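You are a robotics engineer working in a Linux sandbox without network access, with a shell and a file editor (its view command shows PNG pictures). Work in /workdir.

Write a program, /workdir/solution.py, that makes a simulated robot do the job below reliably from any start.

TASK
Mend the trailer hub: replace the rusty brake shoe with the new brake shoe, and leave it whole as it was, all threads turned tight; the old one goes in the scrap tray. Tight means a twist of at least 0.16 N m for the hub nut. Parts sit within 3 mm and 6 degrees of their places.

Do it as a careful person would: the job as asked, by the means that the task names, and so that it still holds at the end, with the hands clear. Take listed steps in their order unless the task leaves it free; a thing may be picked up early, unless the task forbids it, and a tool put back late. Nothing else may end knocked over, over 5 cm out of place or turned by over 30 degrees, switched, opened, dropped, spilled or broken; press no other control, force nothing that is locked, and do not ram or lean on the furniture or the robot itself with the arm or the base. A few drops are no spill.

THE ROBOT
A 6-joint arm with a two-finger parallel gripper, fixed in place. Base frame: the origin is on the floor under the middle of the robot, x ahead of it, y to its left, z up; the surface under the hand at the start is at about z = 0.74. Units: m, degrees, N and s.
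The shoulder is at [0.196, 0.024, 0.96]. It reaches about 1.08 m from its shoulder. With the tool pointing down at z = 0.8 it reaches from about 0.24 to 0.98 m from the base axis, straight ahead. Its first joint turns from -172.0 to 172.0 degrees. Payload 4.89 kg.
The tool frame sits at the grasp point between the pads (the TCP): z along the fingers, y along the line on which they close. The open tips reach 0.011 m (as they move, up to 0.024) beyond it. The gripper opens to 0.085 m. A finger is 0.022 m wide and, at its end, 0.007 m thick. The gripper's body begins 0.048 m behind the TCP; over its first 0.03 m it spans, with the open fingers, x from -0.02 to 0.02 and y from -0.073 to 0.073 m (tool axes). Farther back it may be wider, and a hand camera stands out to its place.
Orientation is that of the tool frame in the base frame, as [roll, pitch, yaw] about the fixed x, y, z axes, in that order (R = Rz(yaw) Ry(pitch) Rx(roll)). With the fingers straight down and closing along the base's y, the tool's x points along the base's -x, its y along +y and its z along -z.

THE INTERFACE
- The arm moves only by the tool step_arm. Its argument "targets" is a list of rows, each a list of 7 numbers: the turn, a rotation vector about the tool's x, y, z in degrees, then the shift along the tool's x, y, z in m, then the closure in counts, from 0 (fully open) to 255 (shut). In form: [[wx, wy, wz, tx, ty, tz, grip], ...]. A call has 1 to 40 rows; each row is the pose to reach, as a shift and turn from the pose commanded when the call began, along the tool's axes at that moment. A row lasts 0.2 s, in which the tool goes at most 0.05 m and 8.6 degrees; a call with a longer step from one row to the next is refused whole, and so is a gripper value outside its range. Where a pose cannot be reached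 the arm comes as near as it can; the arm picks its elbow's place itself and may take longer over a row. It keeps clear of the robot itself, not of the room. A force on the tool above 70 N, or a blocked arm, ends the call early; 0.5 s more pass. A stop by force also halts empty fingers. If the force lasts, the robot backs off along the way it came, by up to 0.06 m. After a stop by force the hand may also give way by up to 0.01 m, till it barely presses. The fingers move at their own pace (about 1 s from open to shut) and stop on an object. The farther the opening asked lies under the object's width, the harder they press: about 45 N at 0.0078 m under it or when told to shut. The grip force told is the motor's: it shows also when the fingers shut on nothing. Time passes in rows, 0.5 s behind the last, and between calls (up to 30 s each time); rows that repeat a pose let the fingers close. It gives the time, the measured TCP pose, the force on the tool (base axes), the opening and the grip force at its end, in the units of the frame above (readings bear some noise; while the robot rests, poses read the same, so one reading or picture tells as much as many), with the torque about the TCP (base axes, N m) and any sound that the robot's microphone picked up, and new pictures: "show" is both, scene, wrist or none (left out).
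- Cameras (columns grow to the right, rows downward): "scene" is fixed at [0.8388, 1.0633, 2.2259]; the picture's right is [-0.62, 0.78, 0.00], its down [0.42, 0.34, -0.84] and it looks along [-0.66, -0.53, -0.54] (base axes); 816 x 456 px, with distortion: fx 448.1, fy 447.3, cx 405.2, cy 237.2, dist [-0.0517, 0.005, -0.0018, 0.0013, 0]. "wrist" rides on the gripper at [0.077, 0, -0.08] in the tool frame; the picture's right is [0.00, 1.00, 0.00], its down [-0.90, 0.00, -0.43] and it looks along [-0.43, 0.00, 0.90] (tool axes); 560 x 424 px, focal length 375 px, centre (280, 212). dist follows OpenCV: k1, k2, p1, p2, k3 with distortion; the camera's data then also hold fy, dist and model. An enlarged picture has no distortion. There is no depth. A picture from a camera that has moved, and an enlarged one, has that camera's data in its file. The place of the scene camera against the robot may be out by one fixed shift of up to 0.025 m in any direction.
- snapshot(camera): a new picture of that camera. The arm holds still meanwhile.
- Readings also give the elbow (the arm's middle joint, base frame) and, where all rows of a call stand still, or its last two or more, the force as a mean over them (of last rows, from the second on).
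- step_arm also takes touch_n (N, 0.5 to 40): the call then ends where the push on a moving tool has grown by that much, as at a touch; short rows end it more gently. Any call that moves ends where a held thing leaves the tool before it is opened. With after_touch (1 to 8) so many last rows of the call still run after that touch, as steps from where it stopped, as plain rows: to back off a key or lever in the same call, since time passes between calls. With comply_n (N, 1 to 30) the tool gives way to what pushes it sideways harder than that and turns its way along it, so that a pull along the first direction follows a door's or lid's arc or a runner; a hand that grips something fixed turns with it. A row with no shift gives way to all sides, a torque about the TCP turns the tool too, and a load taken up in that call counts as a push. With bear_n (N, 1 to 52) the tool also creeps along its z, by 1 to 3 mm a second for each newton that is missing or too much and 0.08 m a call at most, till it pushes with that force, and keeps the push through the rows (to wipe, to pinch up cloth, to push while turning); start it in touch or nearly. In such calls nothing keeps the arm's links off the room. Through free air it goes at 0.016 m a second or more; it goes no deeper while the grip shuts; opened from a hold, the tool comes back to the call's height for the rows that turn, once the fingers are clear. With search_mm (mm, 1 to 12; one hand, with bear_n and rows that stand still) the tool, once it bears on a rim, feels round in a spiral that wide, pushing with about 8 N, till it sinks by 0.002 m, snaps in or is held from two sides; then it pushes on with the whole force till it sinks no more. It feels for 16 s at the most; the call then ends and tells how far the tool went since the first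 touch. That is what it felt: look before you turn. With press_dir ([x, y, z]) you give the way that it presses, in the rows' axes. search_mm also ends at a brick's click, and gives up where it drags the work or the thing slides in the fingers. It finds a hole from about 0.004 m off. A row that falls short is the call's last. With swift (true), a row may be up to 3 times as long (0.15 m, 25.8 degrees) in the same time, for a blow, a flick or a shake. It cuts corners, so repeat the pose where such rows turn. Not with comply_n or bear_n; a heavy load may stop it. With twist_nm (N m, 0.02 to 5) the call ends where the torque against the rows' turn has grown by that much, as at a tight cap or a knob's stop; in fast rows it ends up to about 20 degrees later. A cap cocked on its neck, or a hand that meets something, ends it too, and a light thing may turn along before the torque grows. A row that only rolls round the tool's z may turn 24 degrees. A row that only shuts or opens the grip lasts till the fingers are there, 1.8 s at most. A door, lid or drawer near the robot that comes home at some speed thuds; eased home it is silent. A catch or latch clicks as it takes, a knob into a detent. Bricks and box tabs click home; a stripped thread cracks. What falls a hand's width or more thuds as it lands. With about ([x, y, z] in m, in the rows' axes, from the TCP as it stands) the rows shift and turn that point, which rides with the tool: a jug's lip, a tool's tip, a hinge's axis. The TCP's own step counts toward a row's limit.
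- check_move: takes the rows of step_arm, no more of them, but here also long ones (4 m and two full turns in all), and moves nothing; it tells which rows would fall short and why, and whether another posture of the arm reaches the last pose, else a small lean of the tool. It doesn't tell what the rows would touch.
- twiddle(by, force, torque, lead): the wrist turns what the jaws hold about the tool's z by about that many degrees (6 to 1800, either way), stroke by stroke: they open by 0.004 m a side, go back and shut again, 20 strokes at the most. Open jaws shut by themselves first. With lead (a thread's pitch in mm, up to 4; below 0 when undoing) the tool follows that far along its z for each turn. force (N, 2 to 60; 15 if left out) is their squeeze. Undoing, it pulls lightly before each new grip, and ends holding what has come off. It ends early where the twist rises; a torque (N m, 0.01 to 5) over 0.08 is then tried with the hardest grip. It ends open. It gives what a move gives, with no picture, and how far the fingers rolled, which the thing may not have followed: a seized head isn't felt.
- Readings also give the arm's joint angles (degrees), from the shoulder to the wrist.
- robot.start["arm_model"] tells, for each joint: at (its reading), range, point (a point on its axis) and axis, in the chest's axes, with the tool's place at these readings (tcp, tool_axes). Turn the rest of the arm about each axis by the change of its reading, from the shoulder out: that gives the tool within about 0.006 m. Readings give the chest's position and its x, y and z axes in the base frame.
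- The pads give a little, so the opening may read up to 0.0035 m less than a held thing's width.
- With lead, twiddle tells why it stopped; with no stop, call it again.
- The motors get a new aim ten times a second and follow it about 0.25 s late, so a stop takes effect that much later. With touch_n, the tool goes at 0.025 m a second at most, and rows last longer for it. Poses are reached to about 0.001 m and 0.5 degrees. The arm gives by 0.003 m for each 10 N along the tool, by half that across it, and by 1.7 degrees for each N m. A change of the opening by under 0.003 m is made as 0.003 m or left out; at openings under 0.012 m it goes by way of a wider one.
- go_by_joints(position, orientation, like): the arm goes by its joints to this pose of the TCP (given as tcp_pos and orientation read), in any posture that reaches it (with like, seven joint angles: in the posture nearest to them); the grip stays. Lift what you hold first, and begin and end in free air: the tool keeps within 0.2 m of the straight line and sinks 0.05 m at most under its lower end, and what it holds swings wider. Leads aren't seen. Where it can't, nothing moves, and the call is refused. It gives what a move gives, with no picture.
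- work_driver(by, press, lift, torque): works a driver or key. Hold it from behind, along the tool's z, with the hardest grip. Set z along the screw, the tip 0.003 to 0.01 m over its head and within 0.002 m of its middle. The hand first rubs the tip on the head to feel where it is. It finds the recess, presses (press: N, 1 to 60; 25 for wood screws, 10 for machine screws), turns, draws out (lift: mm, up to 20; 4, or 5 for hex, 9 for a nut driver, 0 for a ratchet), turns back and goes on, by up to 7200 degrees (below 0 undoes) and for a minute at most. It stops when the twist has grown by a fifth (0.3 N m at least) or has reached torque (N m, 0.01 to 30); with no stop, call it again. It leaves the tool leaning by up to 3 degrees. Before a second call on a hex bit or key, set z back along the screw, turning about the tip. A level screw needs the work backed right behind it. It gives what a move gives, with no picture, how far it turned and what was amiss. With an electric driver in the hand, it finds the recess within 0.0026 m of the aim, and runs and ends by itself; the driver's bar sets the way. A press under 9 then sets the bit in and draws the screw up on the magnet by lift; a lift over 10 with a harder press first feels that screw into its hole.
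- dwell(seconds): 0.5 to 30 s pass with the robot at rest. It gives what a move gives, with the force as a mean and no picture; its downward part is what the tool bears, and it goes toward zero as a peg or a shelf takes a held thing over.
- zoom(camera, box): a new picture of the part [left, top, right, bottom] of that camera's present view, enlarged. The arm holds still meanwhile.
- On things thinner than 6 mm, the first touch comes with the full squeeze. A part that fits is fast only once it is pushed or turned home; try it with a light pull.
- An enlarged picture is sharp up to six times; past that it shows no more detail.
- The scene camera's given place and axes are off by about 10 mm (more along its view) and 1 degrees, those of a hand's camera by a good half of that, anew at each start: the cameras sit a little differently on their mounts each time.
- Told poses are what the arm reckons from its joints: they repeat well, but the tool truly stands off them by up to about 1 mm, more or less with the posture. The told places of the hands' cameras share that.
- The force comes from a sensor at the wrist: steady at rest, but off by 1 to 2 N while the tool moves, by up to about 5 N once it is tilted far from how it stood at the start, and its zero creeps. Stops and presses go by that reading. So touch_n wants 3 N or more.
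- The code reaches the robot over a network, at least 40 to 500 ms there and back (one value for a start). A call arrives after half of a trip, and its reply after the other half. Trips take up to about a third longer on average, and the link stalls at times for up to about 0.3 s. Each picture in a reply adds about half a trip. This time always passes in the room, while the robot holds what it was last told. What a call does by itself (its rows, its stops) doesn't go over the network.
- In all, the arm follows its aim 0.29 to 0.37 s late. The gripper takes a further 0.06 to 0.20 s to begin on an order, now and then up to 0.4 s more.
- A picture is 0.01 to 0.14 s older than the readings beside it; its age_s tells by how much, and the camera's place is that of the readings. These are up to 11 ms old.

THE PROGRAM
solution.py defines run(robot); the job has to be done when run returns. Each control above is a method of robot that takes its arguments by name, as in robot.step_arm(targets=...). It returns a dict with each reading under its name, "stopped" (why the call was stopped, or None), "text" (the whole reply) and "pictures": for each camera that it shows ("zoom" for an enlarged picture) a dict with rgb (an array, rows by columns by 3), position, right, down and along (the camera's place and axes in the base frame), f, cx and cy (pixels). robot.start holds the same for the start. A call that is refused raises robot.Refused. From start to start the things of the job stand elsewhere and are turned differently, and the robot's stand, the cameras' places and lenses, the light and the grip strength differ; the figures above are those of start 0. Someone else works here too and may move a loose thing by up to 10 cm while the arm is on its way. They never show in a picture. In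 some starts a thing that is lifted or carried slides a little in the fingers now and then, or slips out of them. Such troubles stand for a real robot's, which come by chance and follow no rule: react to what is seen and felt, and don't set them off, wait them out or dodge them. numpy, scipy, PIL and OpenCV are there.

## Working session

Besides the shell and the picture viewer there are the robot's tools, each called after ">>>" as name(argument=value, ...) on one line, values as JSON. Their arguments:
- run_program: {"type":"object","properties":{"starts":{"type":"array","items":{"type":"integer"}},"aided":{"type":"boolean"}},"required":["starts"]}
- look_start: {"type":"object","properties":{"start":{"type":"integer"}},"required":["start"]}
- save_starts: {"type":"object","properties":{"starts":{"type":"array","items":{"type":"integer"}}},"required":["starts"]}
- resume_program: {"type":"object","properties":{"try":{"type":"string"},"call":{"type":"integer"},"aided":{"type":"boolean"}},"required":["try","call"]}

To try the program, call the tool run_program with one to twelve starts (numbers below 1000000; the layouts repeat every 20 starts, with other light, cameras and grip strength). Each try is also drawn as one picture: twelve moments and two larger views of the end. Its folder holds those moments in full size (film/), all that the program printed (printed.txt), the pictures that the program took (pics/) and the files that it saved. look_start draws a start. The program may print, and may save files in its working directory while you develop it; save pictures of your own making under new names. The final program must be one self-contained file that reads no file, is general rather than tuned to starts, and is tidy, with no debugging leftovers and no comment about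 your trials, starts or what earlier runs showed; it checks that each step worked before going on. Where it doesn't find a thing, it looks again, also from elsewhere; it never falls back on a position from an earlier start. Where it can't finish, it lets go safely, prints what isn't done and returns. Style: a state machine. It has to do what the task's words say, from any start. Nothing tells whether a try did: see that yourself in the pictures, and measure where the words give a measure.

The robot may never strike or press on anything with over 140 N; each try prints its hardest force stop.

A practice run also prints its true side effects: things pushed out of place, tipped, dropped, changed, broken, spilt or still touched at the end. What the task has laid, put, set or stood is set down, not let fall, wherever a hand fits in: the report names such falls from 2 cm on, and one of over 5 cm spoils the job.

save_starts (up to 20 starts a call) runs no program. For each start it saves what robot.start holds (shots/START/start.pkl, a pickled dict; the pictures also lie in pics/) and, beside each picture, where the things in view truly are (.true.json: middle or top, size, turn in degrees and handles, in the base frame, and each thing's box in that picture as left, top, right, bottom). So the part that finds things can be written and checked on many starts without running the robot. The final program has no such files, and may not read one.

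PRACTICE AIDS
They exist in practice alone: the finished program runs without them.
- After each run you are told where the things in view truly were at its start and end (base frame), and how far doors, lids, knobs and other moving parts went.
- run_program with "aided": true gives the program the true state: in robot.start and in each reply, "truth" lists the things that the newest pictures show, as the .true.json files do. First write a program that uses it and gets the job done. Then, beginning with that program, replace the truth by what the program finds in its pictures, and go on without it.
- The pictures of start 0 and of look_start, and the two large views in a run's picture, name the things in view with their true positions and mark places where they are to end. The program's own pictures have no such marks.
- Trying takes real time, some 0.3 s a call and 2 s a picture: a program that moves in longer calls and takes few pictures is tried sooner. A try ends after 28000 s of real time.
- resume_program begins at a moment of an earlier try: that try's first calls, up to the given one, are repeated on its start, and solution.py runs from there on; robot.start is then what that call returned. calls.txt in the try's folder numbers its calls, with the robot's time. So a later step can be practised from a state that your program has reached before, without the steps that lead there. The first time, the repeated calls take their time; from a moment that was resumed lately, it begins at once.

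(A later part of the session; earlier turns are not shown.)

View /workdir/m.png

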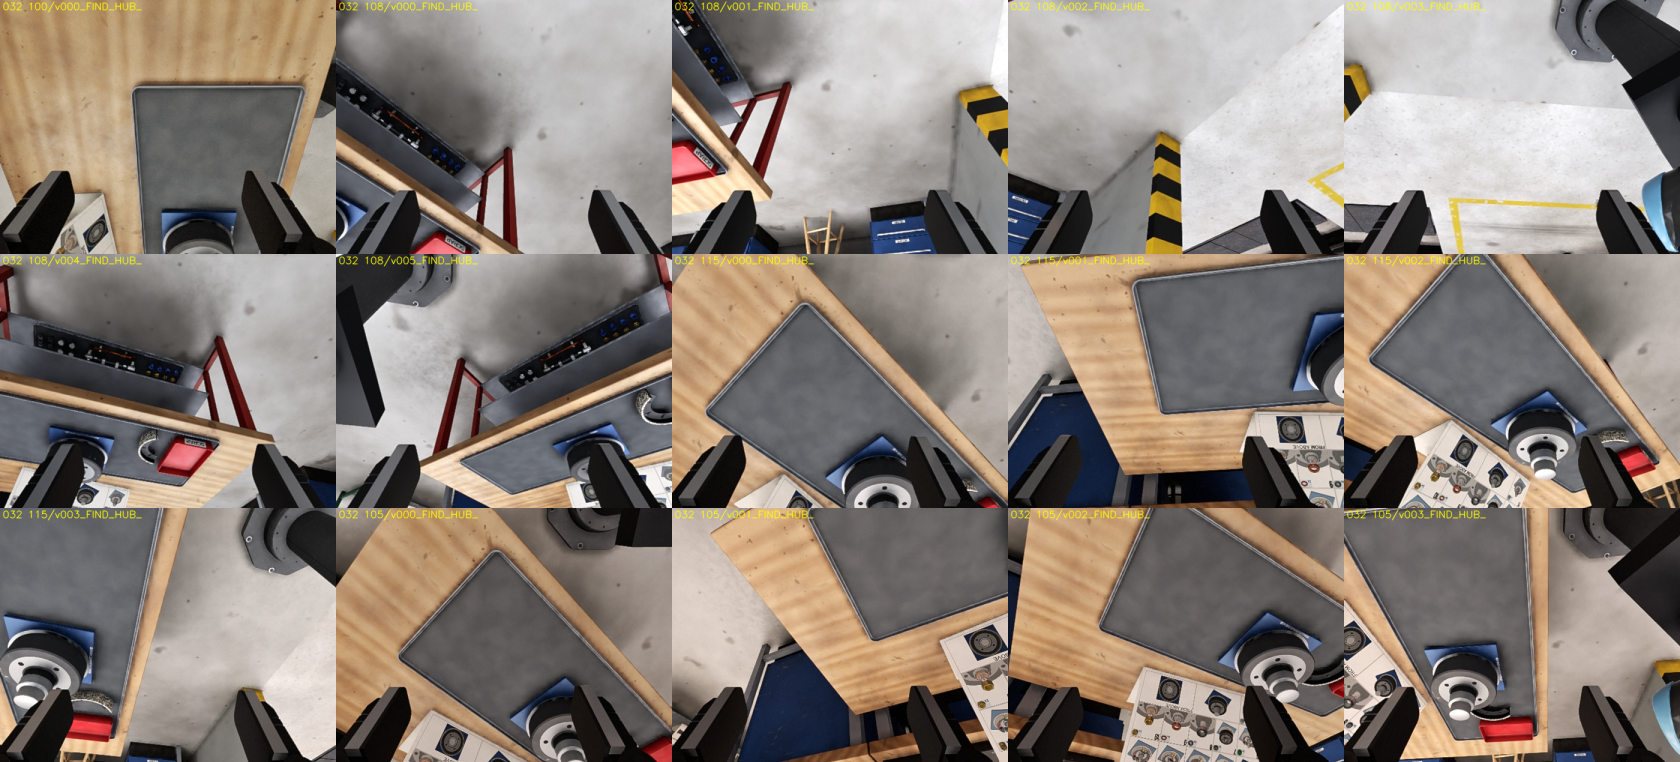

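```bash
cd /workdir && cut -c1-230 runs/032_start116/printed.txt | head -150
```

```text
#0 measure the hub t=0 call=0
  FIND_HUB v0 S[0.91/0.53 0.44/0.18] (-2 110 349)
  CAL n19 rms0.28 mount(3.5 4.9 -2.1)[-0.04 -0.07  0.32] level 0.7454 err(-0 0 1) true tilt 0
#1 find the scrap tray t=33 call=24
  LOCATE v8 S[1.00/0.55 0.44/0.27] (335 75 15) tilt 1 err(1 0 1) true tilt 0
#2 find the new brake shoe t=38 call=27
  LOCATE v9 S[1.00/0.62 0.48/0.30] (157 6 24) tilt 2 err(-5 -0 9) true tilt 0
#3 take off the dust cap t=42 call=30
  LOCATE v10 0.83/0.43d0.3t0 seated err(-0 0 -0) true tilt 0
  GRIP w=0.0495 yaw 90 cost 0.0 fits True
      [38] step_arm ['heard: pop']  F [-0.2, 0.0, -0.8] w 0.0495 at (0 -0 160)
  SET_DOWN v11 (-245 114 87)
  LOCATE v11 0.98/0.58d0.5t0 (-245 115 23) tilt 0 err(-0 -0 -0) true tilt 0
#4 take off the hub nut t=70 call=46
  LOCATE v12 0.97/0.52d0.4t0 seated err(-0 0 0) true tilt 0
  GRIP w=0.03 yaw 91 cost 0.0 fits True
  SET_DOWN v13 (-33 141 66)
  LOCATE v13 1.00/0.84d0.7t0 (-33 141 8) tilt 0 err(-1 1 0) true tilt 0
#5 take off the thrust washer t=166 call=90
  LOCATE v14 0.57/0.23d1.0t0 seated err(-0 0 0) true tilt 0
  GRIP w=0.038 yaw 90 cost 0.0 fits True
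  SET_DOWN v15 (33 142 63)
  LOCATE v15 0.70/0.24d1.0t0 (32 143 3) tilt 0 err(-1 -0 0) true tilt 0
#6 take off the small bearing t=188 call=105
  LOCATE v16 0.77/0.33d0.4t0 seated err(-0 0 1) true tilt 0
  GRIP w=0.0469 yaw 90 cost 0.0 fits True
  SET_DOWN v17 (-160 138 69)
  LOCATE v17 1.00/0.50d0.7t0 (-159 137 7) tilt 0 err(0 -0 1) true tilt 0
#7 take off the brake drum t=214 call=121
  LOCATE v18 1.00/0.60d0.2t0 seated err(-0 0 1) true tilt 0
  GRIP w=0.066 yaw 90 cost 0.0 fits True
  SET_DOWN v19 (-260 -44 108)
  LOCATE v19 1.00/0.57d0.9t0 (-259 -44 50) tilt 0 err(-0 1 1) true tilt 0
#8 measure the brake t=239 call=136
  SURVEY v20 1.00/0.45d0.2t0 0.02/0.02d1.0t0 1.00/0.50d0.0t0 0.92/0.40d0.5t0 (-0 -0 185)
#9 take off the steady cap t=251 call=142
  LOCATE v22 1.00/0.38d0.4t0 seated err(-0 0 0) true tilt 0
  GRIP w=0.0158 yaw 180 cost 0.0 fits True
      [150] step_arm ['heard: pop']  F [0.0, 0.1, 0.3] w 0.0158 at (-57 -1 99)
  SET_DOWN v23 (-143 60 66)
  LOCATE v23 1.00/0.37d1.2t0 (-146 60 5) tilt 0 err(-0 0 0) true tilt 0
#10 take off the steady spring t=276 call=158
  LOCATE v24 0.93/0.45d0.9t0 seated err(-0 0 1) true tilt 0
  GRIP w=0.0125 yaw 180 cost 0.0 fits True
  SET_DOWN v25 (-130 15 67)
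  LOCATE v25 1.00/0.51d0.9t0 (-132 16 6) tilt 0 err(-0 -0 1) true tilt 0
#11 take off the return spring t=297 call=173
  LOCATE v26 0.94/0.46d1.1t0 seated err(-0 0 -0) true tilt 0
  GRIP w=0.0459 yaw 90 cost 0.0 fits True
  SET_DOWN v27 (77 77 77)
  LOCATE v27 0.88/0.48d0.5t0 (77 77 2) tilt 0 err(0 -0 -0) true tilt 0
#12 take off the return spring t=323 call=188
  LOCATE v28 0.94/0.44d1.4t0 seated err(0 -0 -0) true tilt 0
  GRIP w=0.0459 yaw 90 cost 0.0 fits True
  SET_DOWN v29 (-77 77 78)
  LOCATE v29 0.92/0.49d0.6t0 (-77 77 2) tilt 0 err(-0 -0 -0) true tilt 0
#13 scrap the rusty brake shoe t=350 call=203
  LOCATE v30 1.00/0.44d0.4t0 seated err(0 -0 1) true tilt 0
  GRIP w=0.0069 yaw 70 cost 0.0 fits False
  SET_DOWN v31 (306 107 89)
  LOCATE v31 0.81/0.38d1.4t0 0.83/0.46d1.2t1 (317 80 16) tilt 0 err(1 -1 -3) true tilt 0
#14 fit the new brake shoe t=379 call=218
  LOCATE v32 0.96/0.57d2.1t2 (158 3 24) tilt 2 err(-3 -0 9) true tilt 0
  APPROACH v33 0.98/0.58d6.6t1 0.98/0.59d0.7t0 (156 1 16) tilt 0 err(-1 -1 1) true tilt 0
  GRIP w=0.0073 yaw 117 cost 0.0 fits True
      in (0.3 0.2 2.9) [ 0.  -0.2  0.5]
  INSERT v34 0.96/0.56d0.9t0 1.00/0.76d3.9t2 (-71 -25 116)
  LOCATE v35 0.85/0.48d0.9t0 seated err(-1 -0 1) true tilt 0
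#15 fit the return spring t=409 call=237
  LOCATE v36 0.91/0.46d0.3t0 (-76 77 2) tilt 0 err(-0 -0 -0) true tilt 0
  APPROACH v37 0.93/0.46d0.2t3 0.88/0.45d0.0t0 (-76 77 2) tilt 0 err(-0 -0 -0) true tilt 0
  GRIP w=0.0459 yaw 135 cost 0.0 fits True
      in (0.2 0.2 0.1) [ 0.1 -0.5  0.4]
  INSERT v38 0.42/0.12d0.6t0 0.41/0.13d1.0t2 (0 -42 113)
  LOCATE v39 0.94/0.45d1.7t0 seated err(-1 -0 -0) true tilt 0
#16 fit the return spring t=438 call=256
  LOCATE v40 0.88/0.47d0.2t0 (76 77 2) tilt 0 err(-0 -0 -0) true tilt 0
  APPROACH v41 0.91/0.45d0.2t1 0.88/0.45d0.0t0 (76 77 2) tilt 0 err(-0 -0 -0) true tilt 0
  GRIP w=0.0459 yaw 45 cost 0.0 fits True
      in (0.2 -0.5 -0.0) [ 0.1  0.2 -0.1]
  INSERT v42 0.84/0.31d1.1t0 0.86/0.32d0.2t2 (-1 40 114)
  LOCATE v43 0.94/0.45d0.7t0 seated err(-0 1 -0) true tilt 0
#17 fit the steady spring t=469 call=275
  LOCATE v44 1.00/0.47d0.3t0 (-132 16 6) tilt 0 err(-0 -0 1) true tilt 0
  APPROACH v45 1.00/0.48d9.8t7 1.00/0.45d4.2t0 (-132 16 6) tilt 0 err(-0 -0 1) true tilt 0
  GRIP w=0.0125 yaw 180 cost 0.0 fits True
      in (0.7 -0.4 -0.0) [ 0.2 -0.2  0.1]
  INSERT v46 0.97/0.34d0.4t0 (-57 -0 115)
  LOCATE v47 0.90/0.41d1.0t0 seated err(-0 0 1) true tilt 0
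#18 fit the steady cap t=496 call=294
  LOCATE v48 1.00/0.38d0.3t0 (-146 60 5) tilt 0 err(-0 0 0) true tilt 0
  APPROACH v49 1.00/0.35d0.9t1 1.00/0.35d0.3t0 (-146 60 5) tilt 0 err(-0 0 0) true tilt 0
  GRIP w=0.0158 yaw 180 cost 0.0 fits True
      in (0.3 -0.3 0.4) [-0.3  0.4  0.3]
  INSERT v50 0.91/0.29d0.4t0 (-57 0 128)
      [313] step_arm ['heard: snap']  F [-5.7, 0.4, 24.0] w 0.0083 at (-57 -0 95)
  PRESS fast True
  LOCATE v51 1.00/0.41d0.0t0 seated err(-0 0 0) true tilt 0
#19 fit the return spring t=529 call=317
  LOCATE v52 0.94/0.43d0.6t0 seated err(-0 1 -0) true tilt 0
#20 fit the return spring t=532 call=320
  LOCATE v53 0.94/0.45d1.7t0 seated err(-1 -0 -0) true tilt 0
#21 fit the brake drum t=534 call=323
  LOCATE v54 1.00/0.58d0.2t0 (-260 -44 50) tilt 0 err(-0 0 1) true tilt 0
  APPROACH v55 1.00/0.53d0.4t0 1.00/0.53d0.1t0 (-259 -45 50) tilt 0 err(-0 1 1) true tilt 0
  GRIP w=0.066 yaw 90 cost 0.0 fits True
      in (-0.5 -0.5 -0.1) [0.  0.4 1. ]
  INSERT v56 0.74/0.40d0.3t0 (-1 1 141)
  LOCATE v57 1.00/0.59d0.6t0 seated err(-0 1 1) true tilt 0
#22 fit the small bearing t=568 call=342
  LOCATE v58 1.00/0.49d0.2t0 (-160 137 7) tilt 0 err(0 -0 1) true tilt 0
  APPROACH v59 1.00/0.44d0.7t1 1.00/0.44d0.3t0 (-160 137 7) tilt 0 err(0 -0 1) true tilt 0
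  GRIP w=0.0469 yaw 90 cost 0.0 fits True
      in (0.1 0.0 3.8) [0.  0.  1.5]
  INSERT v60 1.00/0.36d0.2t0 (0 0 175)
      [363] step_arm [] stopped in row 3: the held thing left the tool; the commanded pose is  F [0.0, 0.6, 0.4] w 0.029 at (0 0 151)
  PRESS fast True
  LOCATE v61 0.78/0.34d0.4t0 seated err(-0 0 1) true tilt 0
#23 fit the thrust washer t=608 call=367
  LOCATE v62 0.55/0.17d1.1t0 S[0.66/0.26 0.02/0.05] 0.34/0.14d6.8t0 S[0.39/0.16 0.02/0.04] 0.29/0.10d6.7t0 S[0.32/0.12 0.00/0.02] 1.00/0.55d1.5t0 (34 142 3) tilt 0 err(-0 1 0) true tilt 0
  APPROACH v66 0.84/0.37d1.8t10 0.85/0.34d0.8t0 (33 142 2) tilt 10 err(-0 0 -1) true tilt 0
  GRIP w=0.038 yaw 90 cost 0.0 fits False
  SET_DOWN v67 (139 140 62)
      unreachable (170 140 175) would fall short: row 23, 24, 25 (row 23: joint 6 at its end (1 is at the shoulder); short
      unreachable (144 171 175) would fall short: row 23, 24, 25 (row 23: joint 6 at its end (1 is at the shoulder); short
      unreachable (119 202 175) would fall short: row 23, 24, 25 (row 23: joint 6 at its end (1 is at the shoulder); short
      unreachable (81 248 175) would fall short: row 23, 24, 25 (row 23: joint 6 at its end (1 is at the shoulder); short
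  LOCATE v67 0.46/0.14d1.6t0 S[0.59/0.20 0.02/0.03] 0.30/0.11d8.0t0 S[0.61/0.19 0.00/0.03] 0.27/0.10d8.0t0 S[0.45/0.18 0.00/0.03] 1.00/0.57d0.3t0 (140 140 3) tilt 0 err(-1 0 0) true tilt 0
  APPROACH v71 0.84/0.35d1.9t8 0.81/0.32d0.9t0 (139 140 1) tilt 8 err(-0 -0 -1) true tilt 0
  GRIP w=0.038 yaw 90 cost 0.0 fits False
  SET_DOWN v72 (139 139 64)
  LOCATE v72 0.52/0.18d2.4t0 S[0.66/0.24 0.00/0.03] 0.32/0.12d8.8t0 S[0.46/0.16 0.00/0.03] 0.32/0.11d8.9t0 S[0.43/0.18 0.00/0.03] 1.00/0.55d0.4t0 (140 141 3) tilt 0 err(1 1 0) true tilt 0
  APPROACH v76 0.84/0.36d2.9t8 0.82/0.30d1.5t0 (138 140 1) tilt 8 err(1 -0 -2) true tilt 0
  GRIP w=0.038 yaw 90 cost 0.0 fits False
  SET_DOWN v77 (139 139 62)
      unreachable (170 140 175) would fall short: row 23, 24, 25 (row 23: joint 6 at its end (1 is at the shoulder); short
      unreachable (144 171 175) would fall short: row 23, 24, 25 (row 23: joint 6 at its end (1 is at the shoulder); short
      unreachable (119 202 175) would fall short: row 23, 24, 25 (row 23: joint 6 at its end (1 is at the shoulder); short
      unreachable (81 249 175) would fall short: row 23, 24, 25 (row 23: joint 6 at its end (1 is at the shoulder); short
  LOCATE v77 0.34/0.13d7.4t0 S[0.38/0.14 0.00/0.03] 0.32/0.12d7.9t0 S[0.57/0.21 0.00/0.03] 0.27/0.11d8.0t0 S[0.45/0.17 0.00/0.03] 1.00/0.56d0.3t0 (140 140 3) tilt 0 err(-1 0 0) true tilt 0
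  APPROACH v81 0.84/0.36d2.3t6 0.80/0.34d0.8t0 (140 140 3) tilt 0 err(-1 0 0) true tilt 0
  GRIP w=0.038 yaw 90 cost 0.0 fits True
      in (0.1 -0.6 0.2) [0.  0.1 0.6]
  INSERT v82 0.80/0.32d0.8t0 (-0 -0 182)
  LOCATE v83 0.57/0.25d0.4t0 seated err(-1 0 0) true tilt 0
#24 fit the hub nut t=760 call=475
  LOCATE v84 1.00/0.83d0.4t0 (-33 141 8) tilt 0 err(-1 0 0) true tilt 0
  APPROACH v85 1.00/0.78d0.8t1 1.00/0.78d0.3t0 (-33 141 8) tilt 0 err(-1 1 0) true tilt 0
  GRIP w=0.03 yaw 90 cost 0.0 fits True
      in (0.1 0.2 6.2) [-0.4  0.1  0.8]
```

```bash
cd /workdir; wc -l src/*.py dev.py; cat src/a_base.py src/b_vision.py
```

```text
   98 src/a_base.py
  185 src/b_vision.py
  300 src/c_parts.py
  180 src/d_arm.py
  172 src/e_bench.py
  483 src/f_job.py
   81 dev.py
 1499 total
"""Replaces the rusty brake shoe of a trailer hub and puts the hub together again.

The wrist camera finds every part by fitting its outline to the pictures. A state
machine takes the parts in turn, and looks at each again after it has moved it.
"""
from dataclasses import dataclass
from enum import Enum, auto
from itertools import chain, islice, product

import cv2
import numpy as np
from scipy.optimize import least_squares
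from scipy.spatial.transform import Rotation

UP = np.array([0.0, 0.0, 1.0])
LEVEL = np.eye(3)


class Trouble(Exception):
    """A step did not work; the part has to be looked at again."""


class GiveUp(Exception):
    """The job cannot be finished."""


# ---------------------------------------------------------------- geometry

def wrap(angle, period=360.0):
    return (angle + period / 2) % period - period / 2


def polar(radius, angle, z=0.0):
    return np.array([radius * np.cos(np.radians(angle)), radius * np.sin(np.radians(angle)), z])


def heading(vector):
    return float(np.degrees(np.arctan2(vector[1], vector[0])))


def span(a, b):
    """Level distance between points."""
    return np.linalg.norm((np.asarray(a) - b)[..., :2], axis=-1)


def at_height(point, z):
    return np.array([point[0], point[1], z])


def turn(axis, angle):
    return Rotation.from_euler(axis, angle, degrees=True).as_matrix()


def down(yaw, lean=0.0):
    """Fingers down, the camera on the side of yaw; lean swings the fingertips to that side."""
    return turn("z", yaw) @ turn("x", 180) @ turn("y", lean)


def yaw_of(axes):
    """The side on which the camera stands, for these tool axes."""
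    return heading(axes[:, 1]) + 90


@dataclass
class Pose:
    """Where a thing is; match is the share of its outline that the pictures bear out."""
    centre: np.ndarray
    axes: np.ndarray
    match: float = 0.0
    score: float = 0.0

    @property
    def yaw(self):
        return heading(self.axes[:, 0])

    @property
    def tilt(self):
        return float(np.degrees(np.arccos(np.clip(self.axes[2, 2], -1, 1))))

    def point(self, local):
        return self.centre + np.asarray(local) @ self.axes.T

    def local(self, point):
        return (point - self.centre) @ self.axes

    def carry(self, local):
        return Pose(self.point(local.centre), self.axes @ local.axes)

    def relate(self, pose):
        return Pose(self.local(pose.centre), self.axes.T @ pose.axes)

    def shifted(self, shift):
        return Pose(self.centre + shift, self.axes)


def upright(centre, yaw=0.0):
    return Pose(np.array(centre, float), turn("z", yaw))


# ---------------------------------------------------------------- pictures

HUES = {"red": (0, 16), "rust": (15, 10), "copper": (22, 16), "gold": (47, 18), "green": (131, 35), "blue": (219, 25)}


class View:
    """A picture and its camera; mount corrects the camera's told place and axes."""

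    def __init__(self, picture, mount=np.zeros(6)):
        self.picture = picture
        self.focal = np.array([picture["f"], picture.get("fy", picture["f"])])
        self.middle = np.array([picture["cx"], picture["cy"]]) - 0.5
        self.maps = {}
        self.remount(mount)

    def remount(self, mount):
        told = np.array([self.picture[name] for name in ("right", "down", "along")]).T
        self.position = self.picture["position"] + told @ mount[:3]
        self.axes = told @ Rotation.from_rotvec(mount[3:]).as_matrix()

    def project(self, points):
        seen = (points - self.position.astype(points.dtype)) @ self.axes.astype(points.dtype)
        return seen[..., :2] / np.maximum(seen[..., 2:], 0.01) * self.focal.astype("f4") + self.middle.astype("f4")

    def rays(self, pixels):
        """The lines of sight through pixels, scaled to a fall of one metre."""
        rays = np.c_[(pixels - self.middle) / self.focal, np.ones(len(pixels))] @ self.axes.T
        return rays / np.maximum(-rays[:, 2:], 1e-3)

    def map(self, colour):
        """How much of a colour each pixel has; "light" is plain brightness."""
        if not self.maps:
            rgb = cv2.GaussianBlur(self.picture["rgb"].astype("f4") / 255, (0, 0), 0.6)
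            most, least = rgb.max(2), rgb.min(2)
            greys = rgb[(most - least < 0.3 * most) & (most > 0.15) & (most < 0.9)]
            if len(greys) > 1000:
                rgb /= np.median(greys / greys.mean(1, keepdims=True), axis=0)
            self.maps = {"light": rgb.mean(2), "chroma": rgb.max(2) - rgb.min(2),
                         "hue": cv2.cvtColor(rgb, cv2.COLOR_RGB2HSV)[..., 0]}
        if colour == "brass":
            return self.map("gold") + self.map("light")
        if colour not in self.maps:
            hue, width = HUES[colour]
            self.maps[colour] = self.maps["chroma"] * np.clip(1.5 - 1.5 * abs(wrap(self.maps["hue"] - hue)) / width, 0, 1)
        return self.maps[colour]

    def sample(self, colour, points):
        """The colour's amount at a table of points; NaN outside the picture."""
        pixels = np.ascontiguousarray(self.project(points), "f4")
        return cv2.remap(self.map(colour), pixels, None, cv2.INTER_LINEAR, borderValue=np.nan)


# An outline is a table of edge samples: the point, the way in which the colour
# falls off, the normals of the two faces that meet there, and whether it shows
# only as a silhouette.

def edges(points, outward, face, other=None, silhouette=False):
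    columns = np.broadcast_arrays(points, outward, face, face if other is None else other)
    return np.c_[np.hstack(columns), np.full(len(points), silhouette)].astype("f4")


def spokes(count, first=0.0, last=360.0):
    return np.array([polar(1, first + (last - first) * (k + 0.5) / count) for k in range(count)])


def ring(radius, z, count, arc=(0, 360), hole=False, centre=0):
    """A circle on a face that looks up."""
    way = spokes(count, *arc)
    return edges(way * radius + z * UP + centre, -way if hole else way, UP)


def polygon(sides, across, z, count):
    """A regular polygon on a face that looks up, with a flat towards x."""
    half = across / 2 * np.tan(np.pi / sides)
    side = edges(np.array([[across / 2, y, z] for y in np.linspace(-0.85, 0.85, count) * half]), [1, 0, 0], UP)
    return np.vstack([moved(side, turn("z", 360 * k / sides)) for k in range(sides)])


def cylinder(radius, length, count, levels, ends=True):
    """The silhouette of a cylinder about z."""
    way = spokes(count)
    before, after = way @ turn("z", 180 / count), way @ turn("z", -180 / count)
    parts = [edges(way * radius + z * UP, way, before, after, True)
             for z in (np.arange(levels) + 0.5) / levels * length - length / 2]
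    for end in (UP, -UP) if ends else ():
        parts.append(edges(way * radius + end * length / 2, (way + end) / np.sqrt(2), end, way, True))
    return np.vstack(parts)


def moved(outline, axes, shift=0):
    result = outline.copy()
    result[:, :12] = (outline[:, :12].reshape(-1, 3) @ axes.T).reshape(-1, 12)
    result[:, :3] += shift
    return result


def both_faces(*outlines):
    top = np.vstack(outlines)
    return np.vstack([top, moved(top, turn("x", 180))])


def rate(view, colour, outline, centres, axes, probe):
    """Score and match of an outline at many poses, by the fall of colour across its edges."""
    axes = np.asarray(axes, "f4")
    centres = np.asarray(centres, "f4")
    rays = np.einsum("...j,...jk->...k", view.position.astype("f4") - centres, axes)
    first, second = (rays @ outline[:, k:k + 3].T > (outline[:, :3] * outline[:, k:k + 3]).sum(1) for k in (6, 9))
    live = np.where(outline[:, 12] > 0, first ^ second, first & second)
    used = live.any(0)
    if not used.any():
        return np.zeros(len(centres)), np.zeros(len(centres))
    live, outline = live[:, used], outline[used]
    inner, outer = (view.sample(colour, centres[:, None] + (outline[:, :3] + side * outline[:, 3:6]) @ axes.swapaxes(-1, -2))
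                    for side in (-probe, probe))
    fall = np.nan_to_num(inner - outer) * live
    count = np.maximum(live.sum(1), 1)
    return (fall / np.sqrt(abs(fall) + 0.03)).sum(1) / count, (fall > 0.035).sum(1) / count


def fit(views, colour, outline, pose, shift=0.002, rise=0.0, spin=0.0, tilt=0.0, rounds=16):
    """Refines a pose by the cross-entropy method; the spreads say what may change."""
    random = np.random.default_rng(1)
    ray = views[-1].position - pose.centre
    ways = np.array([[1, 0, 0], [0, 1, 0], ray / ray[2]])
    spread = np.r_[shift, shift, rise, np.radians([tilt, tilt, spin])]
    fine = 1.1 * np.linalg.norm(ray) / views[-1].focal[0]

    def judge(steps, probe):
        steps = steps * spread
        centres = pose.centre + steps[:, :3] @ ways
        axes = Rotation.from_rotvec(steps[:, 3:]).as_matrix() @ pose.axes
        score, match = np.mean([rate(view, colour, outline, centres, axes, probe) for view in views], axis=0)
        return centres, axes, match, score

    mean, cover = np.zeros(6), np.eye(6)
    for probe in np.geomspace(max(fine, min(shift, 0.0015)), fine, rounds):
        steps = mean + random.standard_normal((160, 6)) @ np.linalg.cholesky(cover).T
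        steps[0] = mean
        best = steps[np.argsort(-judge(steps, float(probe))[3])[:20]]
        cover = 0.3 * cover + 0.7 * (best - mean).T @ (best - mean) / len(best) + 1e-6 * np.eye(6)
        mean = best.mean(0)
    return Pose(*(value[0] for value in judge(mean[None], float(fine))))


def search(view, part, levels, possible):
    """The likeliest poses of a part in a picture, at rest on one of the levels."""
    scale = view.focal[0] * -view.axes[2, 2] / (view.position[2] - levels[0])
    amount, stride = view.map(part.colour), max(1, round(part.grain * scale))
    blobs = np.subtract(*(cv2.GaussianBlur(amount, (0, 0), k * part.blob * scale) for k in (1, 2.5)))[::stride, ::stride]
    rests = [(turn("z", yaw) @ axes, height) for axes, height, yaws in part.rests for yaw in yaws]
    order = np.argsort(-blobs, axis=None)[:20000]
    rays = view.rays(np.column_stack(np.unravel_index(order, blobs.shape)[::-1]) * stride)
    guesses = []
    for level in levels:
        fall = view.position[2] - level
        usable = rays[possible(view.position + rays * (fall - part.foot - part.anchor[2]), level)][:100000 // len(rests)]
        for axes, height in rests if len(usable) else ():
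            anchor = axes @ part.anchor
            centres = view.position + usable * (fall - height - anchor[2]) - anchor
            scores = rate(view, part.colour, part.outline_at(axes), centres, axes, 0.7 * part.grain)[0]
            for _ in range(2):
                best = scores.argmax()
                guesses.append(Pose(centres[best], axes, score=scores[best]))
                scores[span(centres, centres[best]) < 0.015] = -1
    chosen = []
    for guess in sorted(guesses, key=lambda pose: -pose.score):
        if len(chosen) < 8 and sum(span(guess.centre, other.centre) < 0.015 for other in chosen) < 4:
            chosen.append(guess)
    poses = [part.fit([view], guess, part.grain, 0.002, 4, 4) for guess in chosen]
    return sorted(poses, key=lambda pose: -pose.score)


def calibrate(sightings, guess):
    """The camera's mount and a fixed thing's pose, from (view, point on the thing, pixel)."""
    def misses(values):
        pose = upright([*values[6:8], guess.centre[2]], values[8])
        for view in {view for view, _, _ in sightings}:
            view.remount(values[:6])
        return np.r_[np.ravel([view.project(pose.point(point)) - pixel for view, point, pixel in sightings]),
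                     values[:3] / 0.05, values[3:6] / 0.05]

    found = least_squares(misses, np.r_[np.zeros(6), guess.centre[:2], guess.yaw], loss="soft_l1", f_scale=0.3,
                          x_scale=[0.001] * 3 + [0.005] * 3 + [0.001, 0.001, 1]).x
    return found[:6], upright([*found[6:8], guess.centre[2]], found[8]), float(np.sqrt(np.mean(misses(found) ** 2)))
```

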